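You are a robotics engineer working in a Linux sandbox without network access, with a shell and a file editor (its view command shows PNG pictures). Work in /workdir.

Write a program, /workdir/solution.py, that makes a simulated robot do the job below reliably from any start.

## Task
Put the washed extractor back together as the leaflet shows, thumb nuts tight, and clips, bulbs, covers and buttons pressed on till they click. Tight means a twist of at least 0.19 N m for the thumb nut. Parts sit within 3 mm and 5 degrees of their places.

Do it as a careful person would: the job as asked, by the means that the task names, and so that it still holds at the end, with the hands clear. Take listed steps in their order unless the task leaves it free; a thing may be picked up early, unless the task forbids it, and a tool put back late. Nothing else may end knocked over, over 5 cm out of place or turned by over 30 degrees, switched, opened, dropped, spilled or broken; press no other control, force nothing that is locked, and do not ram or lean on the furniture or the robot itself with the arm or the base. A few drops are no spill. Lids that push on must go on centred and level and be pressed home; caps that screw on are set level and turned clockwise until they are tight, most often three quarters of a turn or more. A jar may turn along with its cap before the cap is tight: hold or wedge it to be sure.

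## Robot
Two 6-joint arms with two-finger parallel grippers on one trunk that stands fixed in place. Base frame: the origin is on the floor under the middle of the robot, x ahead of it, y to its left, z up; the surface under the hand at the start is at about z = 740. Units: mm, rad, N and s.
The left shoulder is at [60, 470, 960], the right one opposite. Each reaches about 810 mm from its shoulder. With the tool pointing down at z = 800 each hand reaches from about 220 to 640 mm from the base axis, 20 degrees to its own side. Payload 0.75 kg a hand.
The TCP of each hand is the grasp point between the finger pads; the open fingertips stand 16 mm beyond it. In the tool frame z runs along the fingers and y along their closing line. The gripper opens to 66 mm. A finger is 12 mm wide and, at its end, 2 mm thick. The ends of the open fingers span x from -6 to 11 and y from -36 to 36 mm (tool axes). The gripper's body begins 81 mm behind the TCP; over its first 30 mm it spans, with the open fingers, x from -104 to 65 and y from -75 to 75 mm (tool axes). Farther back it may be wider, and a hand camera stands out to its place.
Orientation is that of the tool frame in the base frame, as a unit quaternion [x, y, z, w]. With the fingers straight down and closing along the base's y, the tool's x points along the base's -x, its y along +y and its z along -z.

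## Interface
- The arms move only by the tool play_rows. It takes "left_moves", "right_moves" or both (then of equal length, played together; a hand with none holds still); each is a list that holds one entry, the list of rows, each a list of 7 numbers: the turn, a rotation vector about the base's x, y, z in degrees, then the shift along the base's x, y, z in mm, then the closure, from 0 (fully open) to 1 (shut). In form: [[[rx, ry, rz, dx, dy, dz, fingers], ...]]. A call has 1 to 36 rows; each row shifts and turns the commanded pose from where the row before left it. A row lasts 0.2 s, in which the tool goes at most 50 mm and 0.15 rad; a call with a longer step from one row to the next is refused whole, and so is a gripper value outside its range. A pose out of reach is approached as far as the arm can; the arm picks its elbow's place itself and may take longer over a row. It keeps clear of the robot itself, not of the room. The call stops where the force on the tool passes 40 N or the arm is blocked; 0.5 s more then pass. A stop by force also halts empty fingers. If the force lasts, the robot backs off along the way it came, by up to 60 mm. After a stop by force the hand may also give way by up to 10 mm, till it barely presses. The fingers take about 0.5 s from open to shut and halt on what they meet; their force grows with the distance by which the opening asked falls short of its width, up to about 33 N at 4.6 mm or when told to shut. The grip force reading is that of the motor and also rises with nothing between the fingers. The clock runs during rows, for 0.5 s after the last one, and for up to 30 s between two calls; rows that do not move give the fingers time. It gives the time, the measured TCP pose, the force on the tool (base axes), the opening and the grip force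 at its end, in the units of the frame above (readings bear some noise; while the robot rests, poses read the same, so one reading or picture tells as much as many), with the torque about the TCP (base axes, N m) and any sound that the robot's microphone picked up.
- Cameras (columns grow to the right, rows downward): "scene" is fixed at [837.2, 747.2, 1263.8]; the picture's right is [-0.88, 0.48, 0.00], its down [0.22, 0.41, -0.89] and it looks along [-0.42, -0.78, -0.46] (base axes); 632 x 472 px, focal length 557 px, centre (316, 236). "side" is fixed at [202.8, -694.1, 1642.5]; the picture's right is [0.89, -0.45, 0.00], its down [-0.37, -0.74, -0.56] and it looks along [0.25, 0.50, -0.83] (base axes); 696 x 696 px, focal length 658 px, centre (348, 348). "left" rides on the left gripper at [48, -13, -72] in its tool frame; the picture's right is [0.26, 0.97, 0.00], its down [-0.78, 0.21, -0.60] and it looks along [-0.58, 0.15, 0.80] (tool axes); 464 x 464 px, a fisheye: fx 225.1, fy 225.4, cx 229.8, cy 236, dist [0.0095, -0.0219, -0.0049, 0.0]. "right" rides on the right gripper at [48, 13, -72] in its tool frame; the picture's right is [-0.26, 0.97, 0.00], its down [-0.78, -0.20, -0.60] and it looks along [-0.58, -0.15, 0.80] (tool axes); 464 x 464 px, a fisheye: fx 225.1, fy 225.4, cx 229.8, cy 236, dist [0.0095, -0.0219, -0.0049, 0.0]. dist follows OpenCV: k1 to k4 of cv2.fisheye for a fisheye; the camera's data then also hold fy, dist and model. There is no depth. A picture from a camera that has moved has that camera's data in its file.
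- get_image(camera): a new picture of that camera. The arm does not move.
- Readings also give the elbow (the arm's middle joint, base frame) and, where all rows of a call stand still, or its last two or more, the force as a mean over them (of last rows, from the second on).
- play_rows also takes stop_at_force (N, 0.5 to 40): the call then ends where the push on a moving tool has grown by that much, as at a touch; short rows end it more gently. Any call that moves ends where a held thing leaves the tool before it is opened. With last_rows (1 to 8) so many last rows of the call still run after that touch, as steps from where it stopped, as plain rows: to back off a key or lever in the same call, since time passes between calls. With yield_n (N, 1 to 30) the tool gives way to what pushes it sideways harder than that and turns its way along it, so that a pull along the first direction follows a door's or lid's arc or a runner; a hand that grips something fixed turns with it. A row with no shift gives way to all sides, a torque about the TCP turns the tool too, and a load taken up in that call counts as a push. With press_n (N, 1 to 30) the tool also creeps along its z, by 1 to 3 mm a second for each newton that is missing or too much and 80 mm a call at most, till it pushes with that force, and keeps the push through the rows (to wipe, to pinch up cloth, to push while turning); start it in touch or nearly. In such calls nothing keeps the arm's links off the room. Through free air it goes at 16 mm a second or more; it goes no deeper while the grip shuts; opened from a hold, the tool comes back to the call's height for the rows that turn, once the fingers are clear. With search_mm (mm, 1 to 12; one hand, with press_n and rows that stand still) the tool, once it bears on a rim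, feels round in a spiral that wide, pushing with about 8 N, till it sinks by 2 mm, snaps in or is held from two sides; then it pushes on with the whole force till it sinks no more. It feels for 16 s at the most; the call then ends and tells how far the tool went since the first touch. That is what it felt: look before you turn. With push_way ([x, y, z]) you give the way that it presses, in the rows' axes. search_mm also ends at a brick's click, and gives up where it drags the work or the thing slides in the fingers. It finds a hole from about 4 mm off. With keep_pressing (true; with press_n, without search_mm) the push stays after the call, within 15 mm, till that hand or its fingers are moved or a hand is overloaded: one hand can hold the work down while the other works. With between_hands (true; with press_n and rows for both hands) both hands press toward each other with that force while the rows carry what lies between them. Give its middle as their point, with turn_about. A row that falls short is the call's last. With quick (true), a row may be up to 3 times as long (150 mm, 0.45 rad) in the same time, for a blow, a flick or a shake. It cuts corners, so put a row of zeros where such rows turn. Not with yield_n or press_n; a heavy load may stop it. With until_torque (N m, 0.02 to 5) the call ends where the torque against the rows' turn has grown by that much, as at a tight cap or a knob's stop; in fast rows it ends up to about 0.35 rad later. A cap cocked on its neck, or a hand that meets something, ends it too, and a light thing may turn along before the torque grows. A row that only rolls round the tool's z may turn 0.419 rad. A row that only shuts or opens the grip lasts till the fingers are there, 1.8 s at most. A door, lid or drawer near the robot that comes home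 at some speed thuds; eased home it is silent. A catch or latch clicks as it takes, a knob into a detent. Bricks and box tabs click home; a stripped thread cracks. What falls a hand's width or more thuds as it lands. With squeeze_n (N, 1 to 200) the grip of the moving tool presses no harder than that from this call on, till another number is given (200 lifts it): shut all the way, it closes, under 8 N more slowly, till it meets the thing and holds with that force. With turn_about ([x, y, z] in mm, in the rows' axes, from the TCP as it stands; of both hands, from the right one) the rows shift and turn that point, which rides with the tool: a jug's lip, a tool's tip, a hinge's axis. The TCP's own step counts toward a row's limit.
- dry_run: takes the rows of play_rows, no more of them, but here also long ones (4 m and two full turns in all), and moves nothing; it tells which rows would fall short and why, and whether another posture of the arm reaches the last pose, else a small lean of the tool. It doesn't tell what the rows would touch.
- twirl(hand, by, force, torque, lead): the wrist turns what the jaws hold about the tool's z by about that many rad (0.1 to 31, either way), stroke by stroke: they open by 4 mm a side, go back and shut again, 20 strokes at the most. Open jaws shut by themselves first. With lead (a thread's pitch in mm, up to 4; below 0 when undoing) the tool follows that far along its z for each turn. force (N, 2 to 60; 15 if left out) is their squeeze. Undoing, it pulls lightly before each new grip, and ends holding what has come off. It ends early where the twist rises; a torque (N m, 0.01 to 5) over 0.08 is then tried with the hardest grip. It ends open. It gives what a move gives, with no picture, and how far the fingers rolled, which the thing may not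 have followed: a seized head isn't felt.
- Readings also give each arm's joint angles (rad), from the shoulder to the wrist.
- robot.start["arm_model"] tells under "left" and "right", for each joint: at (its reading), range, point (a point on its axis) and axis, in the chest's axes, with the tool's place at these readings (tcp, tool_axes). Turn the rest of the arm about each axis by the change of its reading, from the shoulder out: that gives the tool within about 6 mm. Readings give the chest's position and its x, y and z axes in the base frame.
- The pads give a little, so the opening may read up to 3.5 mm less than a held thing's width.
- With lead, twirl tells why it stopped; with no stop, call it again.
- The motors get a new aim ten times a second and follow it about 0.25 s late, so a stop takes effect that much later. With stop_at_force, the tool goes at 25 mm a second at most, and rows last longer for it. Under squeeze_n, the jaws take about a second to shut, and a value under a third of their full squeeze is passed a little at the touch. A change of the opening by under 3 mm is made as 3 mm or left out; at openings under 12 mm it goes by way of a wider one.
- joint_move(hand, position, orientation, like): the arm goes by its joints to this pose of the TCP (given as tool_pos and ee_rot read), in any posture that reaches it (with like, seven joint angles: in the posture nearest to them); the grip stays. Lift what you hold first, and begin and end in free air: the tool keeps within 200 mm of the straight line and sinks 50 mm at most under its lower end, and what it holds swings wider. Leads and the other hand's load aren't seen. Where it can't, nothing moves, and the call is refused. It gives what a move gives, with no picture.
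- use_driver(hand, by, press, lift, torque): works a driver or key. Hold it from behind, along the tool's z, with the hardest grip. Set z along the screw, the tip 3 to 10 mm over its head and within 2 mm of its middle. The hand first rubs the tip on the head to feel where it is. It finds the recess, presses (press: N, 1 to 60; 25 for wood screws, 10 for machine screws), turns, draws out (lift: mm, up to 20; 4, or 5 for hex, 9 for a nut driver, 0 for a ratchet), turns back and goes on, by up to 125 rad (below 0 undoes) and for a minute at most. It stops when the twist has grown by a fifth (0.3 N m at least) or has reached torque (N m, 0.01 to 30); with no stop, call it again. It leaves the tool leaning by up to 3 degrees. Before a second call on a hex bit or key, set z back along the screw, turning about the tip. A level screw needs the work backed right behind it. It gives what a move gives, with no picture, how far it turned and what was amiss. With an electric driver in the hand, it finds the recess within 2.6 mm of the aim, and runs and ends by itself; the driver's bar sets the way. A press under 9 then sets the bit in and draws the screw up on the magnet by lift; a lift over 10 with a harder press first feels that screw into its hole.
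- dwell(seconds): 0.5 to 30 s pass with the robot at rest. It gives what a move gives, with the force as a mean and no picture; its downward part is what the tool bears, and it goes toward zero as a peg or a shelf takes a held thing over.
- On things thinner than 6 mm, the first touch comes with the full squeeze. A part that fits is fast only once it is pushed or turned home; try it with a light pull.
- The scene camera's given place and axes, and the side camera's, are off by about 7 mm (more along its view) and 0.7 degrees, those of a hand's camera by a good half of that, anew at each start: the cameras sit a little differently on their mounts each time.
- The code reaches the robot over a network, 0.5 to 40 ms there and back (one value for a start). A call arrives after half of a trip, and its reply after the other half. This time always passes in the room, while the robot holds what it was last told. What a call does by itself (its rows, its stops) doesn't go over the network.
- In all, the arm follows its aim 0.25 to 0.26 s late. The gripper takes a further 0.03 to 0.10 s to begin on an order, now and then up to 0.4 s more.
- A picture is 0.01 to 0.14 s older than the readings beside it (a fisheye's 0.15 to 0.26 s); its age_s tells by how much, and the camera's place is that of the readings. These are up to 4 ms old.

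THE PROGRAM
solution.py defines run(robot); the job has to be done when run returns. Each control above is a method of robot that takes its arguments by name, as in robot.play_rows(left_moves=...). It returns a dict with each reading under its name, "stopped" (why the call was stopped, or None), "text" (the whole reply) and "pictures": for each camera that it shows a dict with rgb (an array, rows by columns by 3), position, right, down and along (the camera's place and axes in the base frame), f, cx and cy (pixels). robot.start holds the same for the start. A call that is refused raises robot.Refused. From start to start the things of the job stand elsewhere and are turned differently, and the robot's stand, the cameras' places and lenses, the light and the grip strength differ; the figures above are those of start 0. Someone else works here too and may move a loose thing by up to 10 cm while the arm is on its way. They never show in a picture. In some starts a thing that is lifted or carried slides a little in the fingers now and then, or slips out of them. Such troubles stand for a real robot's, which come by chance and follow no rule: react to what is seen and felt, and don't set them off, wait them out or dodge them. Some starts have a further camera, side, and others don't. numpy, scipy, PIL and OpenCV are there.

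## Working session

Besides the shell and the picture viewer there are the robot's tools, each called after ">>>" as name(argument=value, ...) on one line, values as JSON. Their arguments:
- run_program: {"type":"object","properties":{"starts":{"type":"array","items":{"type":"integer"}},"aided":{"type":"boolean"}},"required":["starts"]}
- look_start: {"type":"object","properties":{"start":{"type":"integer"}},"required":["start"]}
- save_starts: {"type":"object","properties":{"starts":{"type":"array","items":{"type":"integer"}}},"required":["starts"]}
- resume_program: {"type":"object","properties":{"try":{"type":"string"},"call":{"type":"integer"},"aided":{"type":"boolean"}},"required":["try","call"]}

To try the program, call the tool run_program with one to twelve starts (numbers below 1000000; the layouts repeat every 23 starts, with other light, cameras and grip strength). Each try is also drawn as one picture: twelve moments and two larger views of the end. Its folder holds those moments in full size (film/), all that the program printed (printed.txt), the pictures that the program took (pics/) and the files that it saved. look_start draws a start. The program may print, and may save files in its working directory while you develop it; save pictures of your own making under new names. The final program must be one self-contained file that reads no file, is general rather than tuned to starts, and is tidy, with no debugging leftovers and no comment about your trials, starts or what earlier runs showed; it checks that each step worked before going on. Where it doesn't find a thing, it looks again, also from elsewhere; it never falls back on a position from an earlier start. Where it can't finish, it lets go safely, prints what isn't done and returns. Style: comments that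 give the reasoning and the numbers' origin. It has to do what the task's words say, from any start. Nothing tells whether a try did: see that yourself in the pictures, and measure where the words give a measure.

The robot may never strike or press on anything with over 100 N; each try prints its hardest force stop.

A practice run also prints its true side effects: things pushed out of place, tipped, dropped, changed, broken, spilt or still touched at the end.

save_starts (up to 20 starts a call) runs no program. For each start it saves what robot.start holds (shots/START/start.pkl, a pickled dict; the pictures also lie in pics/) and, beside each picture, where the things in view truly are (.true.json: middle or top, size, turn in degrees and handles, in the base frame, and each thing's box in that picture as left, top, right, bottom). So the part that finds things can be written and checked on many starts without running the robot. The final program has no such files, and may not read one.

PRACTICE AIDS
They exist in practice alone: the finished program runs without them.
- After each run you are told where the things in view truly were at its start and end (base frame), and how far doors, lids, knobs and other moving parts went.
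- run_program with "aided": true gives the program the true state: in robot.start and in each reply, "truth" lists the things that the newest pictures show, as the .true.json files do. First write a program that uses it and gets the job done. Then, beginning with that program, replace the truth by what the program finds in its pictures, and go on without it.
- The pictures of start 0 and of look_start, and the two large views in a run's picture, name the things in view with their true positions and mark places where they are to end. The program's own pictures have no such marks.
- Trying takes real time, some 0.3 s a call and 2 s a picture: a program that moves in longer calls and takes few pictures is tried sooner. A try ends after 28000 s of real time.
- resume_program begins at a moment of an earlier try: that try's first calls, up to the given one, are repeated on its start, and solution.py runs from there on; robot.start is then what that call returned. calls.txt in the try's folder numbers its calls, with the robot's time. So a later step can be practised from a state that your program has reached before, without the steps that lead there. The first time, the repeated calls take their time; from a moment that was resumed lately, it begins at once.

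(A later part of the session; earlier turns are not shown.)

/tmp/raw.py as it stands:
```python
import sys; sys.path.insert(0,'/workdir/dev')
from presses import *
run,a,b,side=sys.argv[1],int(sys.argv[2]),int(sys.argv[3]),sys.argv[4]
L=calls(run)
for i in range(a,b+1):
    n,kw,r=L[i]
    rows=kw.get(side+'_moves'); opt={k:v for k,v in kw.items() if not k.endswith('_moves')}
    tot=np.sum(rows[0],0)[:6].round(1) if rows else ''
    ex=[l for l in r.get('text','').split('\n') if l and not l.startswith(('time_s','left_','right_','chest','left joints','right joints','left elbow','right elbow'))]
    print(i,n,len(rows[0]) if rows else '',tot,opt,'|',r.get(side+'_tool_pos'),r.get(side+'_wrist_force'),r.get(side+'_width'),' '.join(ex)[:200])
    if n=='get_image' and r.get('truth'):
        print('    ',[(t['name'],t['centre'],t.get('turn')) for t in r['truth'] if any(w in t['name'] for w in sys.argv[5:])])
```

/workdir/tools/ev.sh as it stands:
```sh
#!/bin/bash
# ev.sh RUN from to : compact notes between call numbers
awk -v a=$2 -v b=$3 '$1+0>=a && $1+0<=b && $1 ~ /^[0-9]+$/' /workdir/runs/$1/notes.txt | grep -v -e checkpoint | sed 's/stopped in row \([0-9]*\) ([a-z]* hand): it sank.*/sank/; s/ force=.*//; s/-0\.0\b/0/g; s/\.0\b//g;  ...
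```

```bash
cd /workdir && grep -n "checkpoint" runs/028_start169/notes.txt; awk '/checkpoint grease filter/{f=1} /checkpoint bulb/{f=0} f' runs/028_start169/notes.txt | grep -v " lower " | cut -c1-210 | head -150
```

```text
2:94 t114 == checkpoint impeller
25:131 t184 == checkpoint thumb nut
104:307 t494 == checkpoint guard
124:337 t529 == checkpoint thumb nut
287:680 t1132 == checkpoint charcoal filter
369:817 t1290 == checkpoint grease filter
449:952 t1454 == checkpoint clip
551:1318 t2016 == checkpoint bulb
600:1417 t2162 == checkpoint lamp cover
736:1642 t2591 == checkpoint grease cup
762:1694 t2660 == checkpoint red button
786:1743 t2728 == checkpoint green button
810:1792 t2796 == checkpoint yellow button
834:1843 t2865 == checkpoint end
817 t1290 == checkpoint grease filter
817 t1290 l MOVE grease filter at=[575.1 233.5 742.7] tilts=[7.9 8.1] cost=70.40 to=seat
821 t1306 l find grease filter merit=1.00 moved=[0.3 1.9 1.0 -0.2 0.0 0.2]
824 t1308 l find grease filter merit=1.00 moved=[0.2 0.5 0.9 -0.3 0.0 -0.0]
826 t1311 l grip  off=[0.2 0.6 0.4 -0.4 0.7 -0.1] missed=0.76 width=7.00 want=8
830 t1318 l sight grease filter held=0.82 slid=[0.0 0.2 -1.1 0.2 -0.6 -0.1] w=7.00
830 t1318 - body  sup=0.88 n=229 off=[-0.9 1.7 0.3 0.1 -0.1 0.1]
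833 t1320 l sight grease filter held=0.82 slid=[0.2 0.1 0.4 0.3 -0.6 -0.2] w=7.00
833 t1320 - body  sup=0.86 n=184 off=[-0.5 0.5 0.2 0.2 -0.1 -0.0]
834 t1322 l offered  at=[0.7 -0.2 3.3] bias=[0.0 0.0 0.0]
838 t1325 l sight grease filter held=0.83 slid=[-0.4 0.2 -0.7 0.3 0.5 0.0] w=7.00
838 t1325 - body  sup=0.88 n=209 off=[-0.2 -0.4 0.0 0.3 -0.1 -0.1]
841 t1328 l sight grease filter held=0.83 slid=[0.1 0.2 -0.7 0.1 -0.3 -0.2] w=7.00
841 t1328 - body  sup=0.86 n=207 off=[0.2 -0.4 -0.0 0.3 -0.1 -0.0]
845 t1332 - body  sup=0.92 n=282 off=[-0.2 0.6 0.1 0.2 -0.1 -0.0]
845 t1332 l inspect grease filter at=[1.6 1.2 3.3] want=-7.00 sup=0.82 n=157 true=[291,-76,771] y-171 t0 [291,-78,796] y-171 t0
845 t1332 r MOVE grease filter at=[571.0 -426.9 743.2] tilts=[-20.0 -19.9] cost=158.83 to=seat
849 t1344 r find grease filter merit=1.00 moved=[-0.4 -0.7 1.5 0.0 -0.0 -0.3]
852 t1346 r find grease filter merit=1.00 moved=[-0.0 -0.2 1.2 -0.1 -0.0 0.1]
854 t1349 r grip  off=[0.4 -1.0 -0.3 0.0 0.4 0.1] missed=0.99 width=43.80 want=44
858 t1356 r sight grease filter held=0.93 slid=[-1.8 0.0 1.0 0.3 0.6 -0.1] w=43.80
858 t1356 - body  sup=0.98 n=171 off=[1.7 1.7 1.2 0.2 0.2 0.1]
862 t1359 r sight grease filter held=0.89 slid=[-0.2 -0.0 0.5 0.1 -0.1 0.0] w=43.80
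862 t1359 - body  sup=0.99 n=141 off=[1.0 0.8 1.4 0.3 0.1 0.1]
866 t1363 r offered  at=[0.3 -0.1 2.0] bias=[0.0 0.0 0.0]
871 t1368 r sight grease filter held=0.96 slid=[0.2 0.1 -0.4 -0.3 1.1 0.0] w=43.80
871 t1368 - body  sup=0.98 n=125 off=[0.6 0.0 1.2 0.2 0.1 0.0]
874 t1370 r sight grease filter held=0.93 slid=[-0.3 0.1 0.2 0.2 0.6 0.0] w=43.80
874 t1370 - body  sup=0.98 n=174 off=[0.2 0.4 1.4 0.2 0.2 -0.0]
878 t1374 r sight grease filter held=0.92 slid=[-0.2 -0.2 0.2 -0.2 0.4 -0.0] w=43.80
878 t1374 - body  sup=0.97 n=148 off=[0.1 -0.1 1.4 0.2 0.2 0.0]
884 t1380 r offered  at=[-1.4 -2.0 2.1] bias=[0.0 0.0 0.0]
889 t1384 r sight grease filter held=0.89 slid=[0.7 0.6 -1.5 -0.5 2.4 0.1] w=43.80
889 t1384 - body  sup=0.99 n=146 off=[0.1 -0.0 1.0 0.3 0.1 0.0]
892 t1387 r sight grease filter held=0.95 slid=[0.7 -0.6 -0.5 -0.0 8.9 0.4] w=43.80
892 t1387 - body  sup=0.99 n=152 off=[-0.0 0.2 1.3 0.2 0.2 0.0]
895 t1389 r sight grease filter held=0.94 slid=[-0.4 -0.0 0.7 0.1 1.0 0.0] w=43.80
895 t1389 - body  sup=0.99 n=235 off=[0.2 -0.3 1.3 0.3 0.2 -0.0]
898 t1395 r sight grease filter held=0.86 slid=[1.0 0.0 -0.1 0.1 -0.4 -0.0] w=43.80
902 t1400 r rest  off=[-0.7 0.3 0.5 0.6 0.5 0.3] lean=[0.2 -14.8 -0.7]
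904 t1402 - SETBACK  why=the grease filter doesn't go in
904 t1402 r MOVE grease filter at=[571.8 -426.9 745.9] tilts=[27.0 26.9] cost=162.25 to=seat
907 t1407 r find grease filter merit=1.00 moved=[0.4 -1.5 -2.2 -0.1 0.3 -0.2]
910 t1410 r find grease filter merit=1.00 moved=[0.9 0.3 -0.3 -0.1 0.1 0.1]
914 t1414 r grip  off=[0.7 -1.9 0.0 0.2 -0.3 -0.2] missed=0.94 width=43.80 want=44
918 t1422 r sight grease filter held=0.64 slid=[0.3 -0.2 -1.1 0.2 0.1 0.1] w=43.80
918 t1422 - body  sup=0.85 n=105 off=[-1.2 0.8 -0.3 -0.0 0.4 -1.1]
922 t1425 r sight grease filter held=0.70 slid=[0.2 0.1 -0.7 -0.3 0.0 0.0] w=43.80
922 t1425 - body  sup=0.83 n=100 off=[0.3 -0.1 -0.9 -0.1 -0.1 0.3]
928 t1431 r offered  at=[-0.2 -1.0 4.4] bias=[0.0 0.0 0.0]
933 t1436 r sight grease filter held=0.92 slid=[-1.3 -0.2 -0.5 0.1 -11.1 -0.1] w=43.80
933 t1436 - body  sup=0.79 n=128 off=[-1.0 -0.1 -0.1 -0.0 0.4 0.1]
936 t1438 r sight grease filter held=0.80 slid=[1.1 -0.0 0.0 -0.3 -2.5 -0.1] w=43.80
936 t1438 - body  sup=0.93 n=106 off=[-2.4 0.0 -0.8 -0.2 -0.1 0.1]
939 t1441 r sight grease filter held=0.75 slid=[0.0 0.1 -0.0 -0.0 0.2 0.0] w=43.80
939 t1441 - body  sup=0.97 n=104 off=[-1.5 -0.5 -0.8 -0.3 -0.2 0.2]
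940 t1443 r offered  at=[-1.3 0.0 3.7] bias=[-1.5 -0.3 0.0]
945 t1447 r sight grease filter held=0.90 slid=[-0.8 -0.0 -0.5 -0.0 0.5 0.3] w=43.80
945 t1447 - body  sup=0.93 n=147 off=[-0.6 -0.4 -0.2 0.0 -0.2 0.1]
948 t1450 r sight grease filter held=0.85 slid=[0.0 -0.2 -0.3 -0.2 -0.3 -0.1] w=43.80
948 t1450 - body  sup=0.90 n=147 off=[-0.2 -0.0 -0.6 -0.0 -0.2 0.0]
952 t1454 - body  sup=0.98 n=168 off=[0.1 -0.1 -0.2 -0.1 -0.2 0.1]
952 t1454 r inspect grease filter at=[-1.6 -2.0 2.0] want=-7.00 sup=0.85 n=110 true=[527,-38,771] y9 t0 [525,-40,796] y-171 t0
952 t1454 == checkpoint clip
952 t1454 r MOVE clip at=[578.5 -531.0 739.9] tilts=[0.0 -0.2] cost=24.55 to=seat
955 t1460 r find clip merit=0.00 moved=[9.0 -1.5 0.4 -0.0 -0.0 -0.0]
955 t1460 - SETBACK  why=the clip isn't where it was
958 t1463 - search  found=[]
964 t1469 - fallen clip worth=0.01 merit=0.00 at=[510.2 -504.1 763.5] lean=0.00
967 t1474 - search  found=[]
973 t1480 - fallen clip worth=1.21 merit=0.21 at=[565.6 -502.2 754.6] lean=15.06
976 t1484 - search  found=[]
982 t1491 - fallen clip worth=0.01 merit=0.00 at=[408.6 -503.1 763.5] lean=0.00
988 t1498 - fallen clip worth=0.03 merit=0.11 at=[559.5 -503.4 763.6] lean=0.00
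994 t1505 - fallen clip worth=1.07 merit=0.16 at=[574.6 -530.8 749.2] lean=0.00
997 t1510 - search  found=[]
1003 t1517 - fallen clip worth=-0.00 merit=0.00 at=[599.2 -147.3 810.6] lean=0.00
1006 t1523 - search  found=[]
1012 t1529 - fallen clip worth=1.01 merit=0.17 at=[564.3 -503.7 755.0] lean=35.97
1018 t1538 - fallen clip worth=-0.00 merit=0.00 at=[499.8 -166.4 801.7] lean=0.00
1021 t1545 - search  found=[]
1027 t1552 - fallen clip worth=0.00 merit=0.00 at=[222.3 -432.2 749.5] lean=0.00
1033 t1559 - fallen clip worth=0.52 merit=0.00 at=[236.2 -620.3 749.5] lean=0.00
1039 t1564 - fallen clip worth=0.39 merit=0.00 at=[236.0 -590.7 749.5] lean=0.00
1042 t1571 - search  found=[]
1048 t1578 - fallen clip worth=0.32 merit=0.17 at=[545.7 -81.5 799.0] lean=0.01
1051 t1584 - search  found=[]
1054 t1588 - search  found=[]
1057 t1592 - search  found=[]
1060 t1597 - search  found=[]
1063 t1601 - search  found=[]
1066 t1605 - search  found=[]
1070 t1615 - search  found=[]
1073 t1619 - search  found=[]
1076 t1623 - search  found=[]
1079 t1628 - search  found=[]
1082 t1632 - search  found=[]
1085 t1636 - search  found=[]
1088 t1641 - search  found=[]
1091 t1645 - search  found=[]
1094 t1649 - search  found=[]
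1097 t1654 - search  found=[]
1100 t1658 - search  found=[]
1103 t1662 - search  found=[]
1106 t1666 - search  found=[]
1109 t1670 - search  found=[]
1112 t1674 - search  found=[]
1112 t1674 r MOVE clip at=[348.3 121.8 739.8] tilts=[21.0 20.8] cost=104.89 to=seat
1116 t1684 r find clip merit=0.85 moved=[0.0 0.1 -0.1 0.1 -0.1 -0.0]
1120 t1688 r find clip merit=0.73 moved=[0.5 0.4 0.1 -0.0 -0.0 -0.0]
1122 t1690 r grip  off=[0.8 0.6 0.4 0.1 -0.4 -0.1] missed=0.41 width=15.00 want=15.60
1126 t1696 r sight clip held=0.75 slid=[-1.6 -0.3 -0.5 0.0 0.5 -0.0] w=15.00
1126 t1696 - body  sup=0.98 n=190 off=[0.3 -1.6 -0.6 0.2 -0.0 -0.0]
1129 t1699 r sight clip held=0.81 slid=[-0.2 -0.3 0.6 0.1 0.1 -0.1] w=15.00
1129 t1699 - body  sup=0.76 n=157 off=[3.2 -0.6 -0.7 0.4 0.1 -0.2]
1130 t1700 r offered  at=[0.0 0.4 14.0] bias=[0.0 0.0 0.0]
1134 t1706    > heard: snap
1134 t1706 r pressed  by=20 at=[-1.0 1.5 -0.3] F=[-7.5 -5.7 24.7] w=15.00
1135 t1707 r relaxed  at=[-1.1 1.6 -0.2] F=[-1.0 -0.7 2.2]
1139 t1711 - body  sup=0.68 n=162 off=[1.9 0.1 -0.0 0.5 0.8 -0.4]
1139 t1711 r inspect clip at=[-0.8 0.8 -3.8] want=1.00 sup=0.56 n=45 true=[537,-103,802] y177 t0
1142 t1714 - search  found=[]
1148 t1721 - fallen clip worth=0.72 merit=0.12 at=[523.9 -43.6 816.6] lean=23.77
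1154 t1728 - fallen clip worth=0.04 merit=0.23 at=[433.4 -57.0 822.1] lean=0.01
1160 t1735 - fallen clip worth=0.06 merit=0.13 at=[458.0 -74.8 804.3] lean=0.00
1164 t1747 - search  found=[]
1171 t1762 - fallen clip worth=0.22 merit=0.17 at=[390.2 -77.2 805.0] lean=0.01
1177 t1769 - fallen clip worth=0.61 merit=0.07 at=[517.9 -44.7 816.1] lean=0.01
1183 t1776 - fallen clip worth=0.26 merit=0.37 at=[390.4 -66.3 823.3] lean=17.90
1186 t1781 - search  found=[]
1192 t1788 - fallen clip worth=0.75 merit=0.18 at=[519.9 -40.4 818.5] lean=39.04
1198 t1795 - fallen clip worth=0.13 merit=0.20 at=[434.8 -40.1 804.6] lean=0.01
1202 t1806 - search  found=[]
1209 t1821 - fallen clip worth=0.31 merit=0.00 at=[399.3 -67.1 822.4] lean=21.25
1215 t1828 - fallen clip worth=0.17 merit=0.13 at=[510.6 -67.2 799.1] lean=0.00
1218 t1833 - search  found=[]
1224 t1840 - fallen clip worth=0.54 merit=0.12 at=[513.8 -25.4 807.6] lean=35.98
1228 t1852 - search  found=[]
1235 t1866 - fallen clip worth=0.13 merit=0.00 at=[455.0 -48.9 810.2] lean=23.86
1238 t1870 - search  found=[]
1242 t1880 - search  found=[]
1246 t1889 - search  found=[]
1250 t1897 - search  found=[]
1254 t1905 - search  found=[]
1258 t1914 - search  found=[]
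1262 t1923 - search  found=[]
1266 t1931 - search  found=[]
1270 t1938 - search  found=[]
1274 t1945 - search  found=[]
1278 t1951 - search  found=[]
```

```bash
cd /workdir && ls runs | tail -15 && wc -l src/*.py && python3 /tmp/raw.py 028_start169 940 962 right grease
```

```text
025_start146
026_start146
027_start146
028_start164
028_start165
028_start166
028_start167
028_start168
028_start169
028_start172
028_start174
028_start175
028_start176
028_start179
028_start182
   206 src/10_geometry.py
   265 src/20_picture.py
   100 src/30_body.py
   263 src/35_parts.py
   245 src/40_arm.py
    72 src/60_survey.py
   115 src/65_scene.py
   210 src/70_plan.py
   295 src/72_planner.py
    36 src/75_steps.py
   156 src/77_fallen.py
   381 src/80_carry.py
   313 src/90_job.py
  2657 total
940 play_rows 4 [ 0.7 -0.9 -0.1  1.5  1.6  5.2] {} | [525.9, -34.3, 821.7] [9.3, 9.9, -3.0] 43.8 
941 play_rows 3 [-0.2  0.3 -0.1 -0.5 -0.3 -8.4] {} | [528.3, -32.1, 830.1] [-2.1, -2.1, 0.6] 43.8 
942 play_rows 3 [-0.4  0.5 -0.1 -2.1 -1.6 -1.8] {} | [527.7, -35.7, 816.9] [11.0, 11.0, -2.3] 43.8 
943 play_rows 3 [ -1.    1.5   0.6  -4.1  -1.1 -22. ] {} | [526.8, -36.1, 812.8] [-4.9, -7.0, 2.2] 43.8 
944 dwell   {'seconds': 0.6} | [526.8, -36.1, 812.8] [-4.2, -6.4, 1.9] 43.8 
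945 get_image   {'camera': 'right'} | None None None 
     [('grease filter', [291.0, -78.0, 796.0], None), ('grease filter', [525.0, -41.0, 796.0], None), ('grease cup', [519.0, 465.0, 756.0], None)]
946 play_rows 3 [ 0.3  0.3  0.1 -1.   1.3 -3.2] {} | [527.0, -36.2, 812.5] [-6.2, -7.4, 4.2] 43.8 
947 dwell   {'seconds': 0.6} | [527.0, -36.2, 812.5] [-5.7, -7.6, 4.1] 43.8 
948 get_image   {'camera': 'right'} | None None None 
     [('grease filter', [291.0, -78.0, 796.0], None), ('grease filter', [526.0, -41.0, 796.0], None), ('grease cup', [519.0, 465.0, 756.0], None)]
949 play_rows 3 [0. 0. 0. 0. 0. 0.] {} | [526.0, -37.1, 810.5] [-5.4, -7.3, 4.0] 57.9 
950 play_rows 3 [-0.1  0.1 -0.5 -1.  -1.9 34.8] {} | [520.5, -42.5, 820.9] [0.6, -0.3, -3.1] 57.9 
951 dwell   {'seconds': 0.6} | [520.5, -42.3, 821.4] [0.2, 0.9, -1.6] 57.9 
952 get_image   {'camera': 'right'} | None None None 
     [('grease filter', [291.0, -78.0, 796.0], None), ('grease filter', [525.0, -40.0, 796.0], None), ('grease cup', [519.0, 465.0, 756.0], None)]
953 play_rows 21 [  -0.7   12.9   -8.    64.7 -490.    12.8] {} | [586.1, -522.2, 857.2] [0.8, 0.6, 1.6] 43.8 
954 dwell   {'seconds': 0.6} | [586.0, -522.2, 856.9] [0.3, 0.5, 1.2] 43.8 
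955 get_image   {'camera': 'right'} | None None None 
     [('grease filter', [291.0, -78.0, 796.0], None), ('grease filter', [589.0, -523.0, 832.0], None), ('grease cup', [519.0, 465.0, 756.0], None)]
956 play_rows 5 [-1.  -2.4 -6.9 -7.1 -6.6 51.8] {} | [579.6, -526.3, 897.0] [6.4, -1.0, -2.3] 65.9 
957 dwell   {'seconds': 0.6} | [579.6, -526.4, 897.2] [5.6, -0.2, -1.1] 65.9 
958 get_image   {'camera': 'right'} | None None None 
     [('grease filter', [291.0, -78.0, 796.0], None), ('grease filter', [616.0, -526.0, 764.0], None), ('grease cup', [519.0, 465.0, 756.0], None)]
959 play_rows 7 [   0.2    3.8   10.  -100.1   82.4  -46.1] {} | [478.7, -450.9, 862.4] [2.9, 0.1, 1.1] 65.9 
960 dwell   {'seconds': 0.6} | [478.5, -450.9, 862.3] [2.4, 0.3, 1.3] 65.9 
961 get_image   {'camera': 'right'} | None None None 
     [('grease filter', [291.0, -78.0, 796.0], None), ('grease filter', [616.0, -526.0, 764.0], None), ('grease cup', [519.0, 465.0, 756.0], None)]
962 play_rows 6 [  0.2  -0.3 -12.1  -4.5 -88.9   2.4] {} | [474.9, -535.1, 868.3] [-1.3, 0.3, 1.8] 65.9 
```

```bash
cd /workdir && bash tools/ev.sh 028_start169 900 965 | cut -c1-260; ls runs/028_start169/o | awk '$0>="0930" && $0<="0965"'
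```

```text
902 r rest off=[-0.7 0.3 0.5 0.6 0.5 0.3] lean=[0.2 -14.8 -0.7]
904 - SETBACK why=the grease doesn't go in
904 r MOVE grease at=[571.8 -426.9 745.9] tilts=[27 26.9] cost=162.25 to=seat
907 r find grease merit=1.00 moved=[0.4 -1.5 -2.2 -0.1 0.3 -0.2]
910 r find grease merit=1.00 moved=[0.9 0.3 -0.3 -0.1 0.1 0.1]
914 r grip off=[0.7 -1.9 0 0.2 -0.3 -0.2] missed=0.94 width=43.80 want=44
918 r sight grease held=0.64 slid=[0.3 -0.2 -1.1 0.2 0.1 0.1] w=43.80
918 - body sup=0.85 n=105 off=[-1.2 0.8 -0.3 0 0.4 -1.1]
922 r sight grease held=0.70 slid=[0.2 0.1 -0.7 -0.3 0 0] w=43.80
922 - body sup=0.83 n=100 off=[0.3 -0.1 -0.9 -0.1 -0.1 0.3]
928 r offered at=[-0.2 -1 4.4] bias=[0 0 0]
929 lower[2.5 0.6 1.8][1.3 0.6 -0.1][0.5 1 -3.9]
933 r sight grease held=0.92 slid=[-1.3 -0.2 -0.5 0.1 -11.1 -0.1] w=43.80
933 - body sup=0.79 n=128 off=[-1 -0.1 -0.1 0 0.4 0.1]
936 r sight grease held=0.80 slid=[1.1 0 0 -0.3 -2.5 -0.1] w=43.80
936 - body sup=0.93 n=106 off=[-2.4 0 -0.8 -0.2 -0.1 0.1]
939 r sight grease held=0.75 slid=[0 0.1 0 0 0.2 0] w=43.80
939 - body sup=0.97 n=104 off=[-1.5 -0.5 -0.8 -0.3 -0.2 0.2]
940 r offered at=[-1.3 0 3.7] bias=[-1.5 -0.3 0]
941 lower[1.8 2 12.1][0.4 -1.6 -1.1][-0.8 -1.9 -5.1]
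945 r sight grease held=0.90 slid=[-0.8 0 -0.5 0 0.5 0.3] w=43.80
945 - body sup=0.93 n=147 off=[-0.6 -0.4 -0.2 0 -0.2 0.1]
946 lower[-0.3 -1.8 -5.5]
948 r sight grease held=0.85 slid=[0 -0.2 -0.3 -0.2 -0.3 -0.1] w=43.80
948 - body sup=0.90 n=147 off=[-0.2 0 -0.6 0 -0.2 0]
952 - body sup=0.98 n=168 off=[0.1 -0.1 -0.2 -0.1 -0.2 0.1]
952 r inspect grease at=[-1.6 -2 2] want=-7.00 sup=0.85 n=110 true=[527,-38,771] y9 t0 [525,-40,796] y-171 t0
952 r MOVE clip at=[578.5 -531 739.9] tilts=[0 -0.2] cost=24.55 to=seat
955 r find clip merit=0.00 moved=[9 -1.5 0.4 0 0 0]
955 - SETBACK why=the clip isn't where it was
958 - search found=[]
964 - fallen clip worth=0.01 merit=0.00 at=[510.2 -504.1 763.5] lean=0.00
0933_sight.jpg
0936_sight.jpg
0939_sight.jpg
0945_sight.jpg
0948_sight.jpg
0952_inspect.jpg
0955_find.jpg
0958_search.jpg
0964_fallen.jpg
```

```bash
cd /workdir && cat src/40_arm.py
```

```text
# ----------------------------------------------------------------------------------------------
# One arm: readings, pictures and motion
# ----------------------------------------------------------------------------------------------

FULL_OPENING = 66.0
PAD = np.array([4.0, 0.0, 12.0])  # the point of the tool that is brought onto a part's axis
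SQUEEZE = 30  # N, a little under the gripper's full force
STIFFNESS = 1000 * np.array([90, 240, 310, 55, 140, 100])  # of the joints in N mm a radian, from how a pushing tool gives way
# A finger in the tool frame, y counted outward from its pad: two convex pieces, and three edges
# of its outline with the background on their left. Measured in the hand cameras' pictures.
BLADE = np.array([(-0.8, 0, 16), (9, 0, 16), (9, 2, 16), (-0.8, 2, 16), (-21, 6, -40), (18, 23, -30), (18, 5, -30),
                  (-29, 10, -64), (14, 28, -52)])
KNUCKLE = np.array([(x, y, z) for y in (6, 28) for x, z in ((20, -37), (25, -43), (27, -49), (15, -78), (-27, -75))])
FINGER_EDGES = np.vstack([line((-15.1, 4.0, -23.2), (-0.8, 0, 16), 2.5), line((-0.8, 0, 16), (9, 0, 16), 1),
                          line((9, 2, 16), (14.5, 14.3, -11.6), 2.5)])


def both_fingers(points, opening):
    one = points + [0, opening / 2, 0]
    return one, one * [1, -1, 1]


class Arm:
    def __init__(self, robot, name):
        self.robot, self.name, self.side = robot, name, 1 if name == "left" else -1
        start = robot.start
        self.kin = Kinematics(start["arm_model"][name], np.array(start["chest position"]).round())
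        self.offsets = np.zeros(6)  # true joint angles less the read ones
        self.slack = np.zeros(6)  # where in its dead band each joint's command stands
        self.load = np.zeros(6)  # how much farther it stands, to make the tool push
        self.closure, self.sounds = 0.0, ""
        self.failed = []  # tool poses at which something went wrong
        self.cast = np.ones(3, np.float32)
        heading = self.side * 5 * DEG  # parked high over its own side, out of the other arm's way
        self.parking = pose(tool_axes(heading, 0), self.kin.shoulder + 330 * toward(heading) + 30 * UP)
        self.read(start)
        self.given_mount = inverse(self.kin.forward(self.q)) @ Picture(start["pictures"][name]).given
        self.mount = self.given_mount.copy()  # the camera's true pose in the tool frame

    def read(self, reply):
        name = self.name
        self.q = self.kin.solve(pose(Rotation.from_quat(reply[name + "_ee_rot"]).as_matrix(), reply[name + "_tool_pos"]))
        self.width = reply[name + "_width"]
        self.force = np.array(reply[name + "_wrist_force"])
        self.reply = reply
        self.sounds += "".join(text for text in reply["text"].splitlines() if text.startswith("heard"))

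    @property
    def pose(self):
        return self.kin.forward(self.q + self.offsets)

    @property
    def dropped(self):
        return "left the tool" in (self.reply["stopped"] or "")

    @property
    def fell_short(self):
        """A row that is out of reach ends its call."""
        return "out of reach" in self.reply["text"]

    # ---- pictures

    def look(self):
        self.read(self.robot.dwell(seconds=0.6))  # a picture is up to 0.26 s old, and the arm creeps on after a move
        return self.develop(Picture(self.robot.get_image(camera=self.name)["pictures"][self.name]))

    def develop(self, picture, margin=2):
        """Give a picture its true pose and strike out the fingers, with a margin in pixels."""
        if not hasattr(picture, "q"):
            picture.q, picture.width = self.kin.solve(picture.given @ inverse(self.given_mount)), self.width
        picture.tool = self.kin.forward(picture.q + self.offsets)
        picture.pose, picture.cast = picture.tool @ self.mount, self.cast
        covered = np.zeros_like(picture.disc)
        covered[415:] = 1  # the gripper's rail
        for piece in (*both_fingers(BLADE, picture.width), *both_fingers(KNUCKLE, picture.width)):
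            P = apply(inverse(self.mount), piece)
            P = P[cv2.convexHull((P[:, :2] / np.maximum(P[:, 2:], 1)).astype(np.float32), returnPoints=False)[:, 0]]
            border = np.linspace(P, np.roll(P, -1, 0), 6, endpoint=False, axis=1).reshape(-1, 3)
            cv2.fillPoly(covered, [np.round(picture.project(border)).astype(np.int32)], 1)
        picture.free = picture.disc & (1 - cv2.dilate(covered, np.ones((2 * margin + 1,) * 2, np.uint8)))
        picture.black = np.median(picture.raw[:415][(picture.disc & covered)[:415] > 0])  # the fingers tell the exposure
        return picture

    def fit_fingers(self, pictures):
        """Where the open fingers stand before the camera. In the mean of many pictures they alone
        stay sharp. The mount is off by some millimetres, but hardly turned."""
        view, mean = copy.copy(pictures[0]), np.mean([p.pale() for p in pictures], 0)
        view.pose, view.free = self.given_mount, view.disc
        one = FINGER_EDGES + [0, view.width / 2, 0, 0, 0, 0]
        edges = [(np.vstack([one, one * [1, -1, 1, -1, 1, -1]]), mean)]
        fits = [Fit(view, pose(p=shift), lambda T: edges, (14, 10, 7, 5, 3, 2, 2), pose(), [5] * 3 + [0.2 * DEG] * 3)
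                for shift in np.vstack([np.zeros(3), 5 * np.eye(3), -5 * np.eye(3)])]
        return max(fits, key=lambda fit: fit.support)

    # ---- motion

    def play(self, rows, **options):
        self.read(self.robot.play_rows(**{self.name + "_moves": [rows]}, **options))
        return self.reply

    def still(self, count):
        return [[0, 0, 0, 0, 0, 0, self.closure]] * count

    def rows(self, A, B):
        shift, turn = B[:3, 3] - A[:3, 3], to_rotvec(B[:3, :3] @ A[:3, :3].T)
        n = int(max(norm(shift) / 49, norm(turn) / 0.148)) + 1  # a row may go 50 mm and 0.15 rad
        return [[*(turn / DEG / n).tolist(), *(shift / n).tolist(), self.closure]] * n

    def dead_band(self):
        """Half the angle by which a joint's command can move before friction lets the joint
        follow: the least that quick reversals show, as making up for more sets the arm hunting.
        The shoulder's grows with its load; the elbow's fades as the arm stretches."""
        wrist = self.kin.wrist(self.pose)
        shoulder, elbow = 0.55 + 0.2 * (norm(wrist[:2]) - 450) / 150, np.interp(norm(wrist), (490, 590), (0.25, 0))
        return np.array([0.13, shoulder, elbow, 0.05, 0.05, 0.15]) * DEG

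    def command(self, q):
        """The pose to ask for so that the joints come to read q: the arm's weight bends the
        shoulder, the elbow and the wrist by so many degrees."""
        T, axes, _ = self.kin.links(q)
        reach, lever = norm(self.kin.wrist(T)[:2]), axes[4] @ np.cross(UP, T[:3, 2])
        return self.kin.forward(q - np.array([0, 1.13 + 0.41 * (reach - 450) / 150, 0.55, 0, 0.5 * lever, 0]) * DEG)

    def drive(self, goals, rest=1, forces=None, **options):
        """Take the arm through true joint angles, pushing with a force at each if any is given;
        tells whether it got through. Each joint's command runs ahead of the joint by its dead
        band, so that the joint turns round when the path does; that of a joint which is to stay
        goes to the middle of the band, where small errors don't move it."""
        band, start, q, slack, rows = self.dead_band(), self.q, self.q + self.load, self.slack, []
        if forces is not None:
            goals = [goal + self.kin.jacobian(goal, apply(self.kin.forward(goal), PAD))[:3].T @ force / STIFFNESS for goal, force in zip(goals, forces)]
        command = self.command(q + slack)
        for goal in np.array(goals) - self.offsets:
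            slack = np.where(np.abs(goal - q) > 0.05 * DEG, np.sign(goal - q) * np.maximum(band, slack * np.sign(goal - q)), 0.6 * slack)
            q, target = goal, self.command(goal + slack)
            rows += self.rows(command, target)
            command = target
        rows += self.still(rest)
        for first in range(0, len(rows), 36):
            if self.play(rows[first:first + 36], **options)["stopped"] or (self.fell_short and first + 36 < len(rows)):
                self.slack = self.load = np.zeros(6)  # after a stop the command is the measured pose
                return False
        self.load = (q - self.q) * (forces is not None)
        stuck = (np.abs(self.q - start) < 0.12 * DEG) & (forces is None)
        self.slack = np.where(stuck, np.clip(slack + q - self.q, -2 * band - 0.2 * DEG, 2 * band + 0.2 * DEG), np.clip(slack, -band, band))
        return True

    def follow(self, path, **options):
        return self.drive([self.kin.solve(T) for T in path], **options)

    def line(self, T, step=25.0, **options):
        return self.follow(self.kin.straight(self.pose, T, step), **options)

    def swing(self, T, **options):
        return self.follow(self.kin.swing(self.pose, T), **options)

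    def steer(self, T, point, **options):
        """A short move that brings a point of the tool to where it would be at T. The waist and
        the shoulder stick most, so the wrist takes up small errors by leaning a little."""
        now = self.pose
        rise = (apply(T, point) - apply(now, point))[2]
        base = raised(now, rise) if abs(rise) > 1.5 else now
        error = np.r_[apply(T, point) - apply(base, point), to_rotvec(T[:3, :3] @ base[:3, :3].T)]
        if norm(error[:3]) > 4 or norm(error[3:]) > 2 * DEG:
            return self.line(T, 12, **options)
        q = self.kin.solve(base)
        weights = 1 / np.array([0.25, 0.25, 0.7, 1.2 * DEG, 1.2 * DEG, 0.5 * DEG])
        ease = np.array([0.15, 0.3 if abs(rise) > 3 else 0.1, 0.5, 2, 2, 1]) * DEG
        A = weights[:, None] * self.kin.jacobian(q, apply(base, point)) * ease
        step = ease * np.linalg.solve(A.T @ A + np.eye(6), A.T @ (weights * error))
        return self.drive(np.linspace(self.q + self.offsets, q + step, int(abs(rise) / 10) + 2)[1:], **options)

    def settle(self, T, point, within=1.0, tries=4):
        """Correct by the readings until the point is within so many mm sideways, twice that in height."""
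        for _ in range(tries):
            near = norm((apply(T, point) - apply(self.pose, point)) * [1, 1, 0.5]) < within and norm(gap(self.pose, T)[3:]) < 1.5 * DEG
            if near or not self.steer(T, point):
                break

    def press(self, force):
        """Push straight down with so many N. Merely aiming lower would also push sideways, as hard
        as downward when the hand leans."""
        self.drive([self.q + self.offsets] * 8, 3, np.linspace(0, -force * UP, 9)[1:])

    def relax(self):
        """Stop pushing, or the hand would drop when it opens. The joints' friction keeps a few N up."""
        self.play(self.rows(self.command(self.q + self.slack + self.load), self.command(self.q)) + self.still(1))
        self.slack = self.load = np.zeros(6)

    def feel(self, span):
        """Push down lightly, feeling round for a hole within so many mm."""
        if not self.play(self.still(5), press_n=8, push_way=[0, 0, -1], search_mm=span)["stopped"]:
            self.play(self.still(5), press_n=1, push_way=[0, 0, -1])
        self.slack = self.load = np.zeros(6)

    def preset(self, opening):
        """The opening for the moves to come."""
        self.closure = float(np.clip(1 - opening / FULL_OPENING, 0, 1))

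    def open(self, opening, rest=3):
        self.preset(opening)
        self.play(self.still(rest))

    def shut(self, squeeze=SQUEEZE):
        self.preset(0)
        self.play(self.still(4), squeeze_n=squeeze)

    def within_reach(self, T, spare=24):
        """T, drawn toward the shoulder as far as needed."""
        while self.kin.reach_left(T) < spare:
            T = shifted(T, -4 * toward(self.kin.bearing(T[:3, 3])))
        return T

    @property
    def parked(self):
        return norm(gap(self.pose, self.parking)[:3]) < 40

    def park(self):
        if not self.parked:
            self.swing(self.parking)


def calibrate(arms, views, fingers, body):
    """Joint offsets, camera mounts and the body's pose that explain the views, each an arm, a
    picture and the body's pose in the camera. The spreads are what the readings are off by."""
    noise = np.array([0.6] * 3 + [0.15 * DEG] * 3)
    spread = np.array([1, 1, 1, 2.5, 2.5, 2.5]) * DEG
    units = np.array([1, 1, 1, DEG, DEG, DEG])

    def adopt(x):
        for arm, own in zip(arms, x[4:].reshape(2, 12)):
            arm.offsets = own[:6] * spread
            arm.mount = inverse(fingers[arm].pose @ small(own[6:] * units)) @ arm.given_mount
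        return pose(rot_z(yaw_of(body) + x[3] * DEG), [*(body[:2, 3] + x[:2]), TABLE + BODY_HEIGHT + x[2]])

    def misfit(x):
        back = inverse(adopt(x))
        out = [gap(inverse(M), back @ arm.kin.forward(p.q + arm.offsets) @ arm.mount) / noise for arm, p, M in views]
        for arm, own in zip(arms, x[4:].reshape(2, 12)):
            out += [own[:6], (own[6:] * units) @ np.linalg.cholesky(fingers[arm].information)]
        return np.concatenate(out + [x[:4] / [50, 50, 3, 10]])

    return adopt(least_squares(misfit, np.zeros(28), loss="soft_l1", f_scale=2).x)
```

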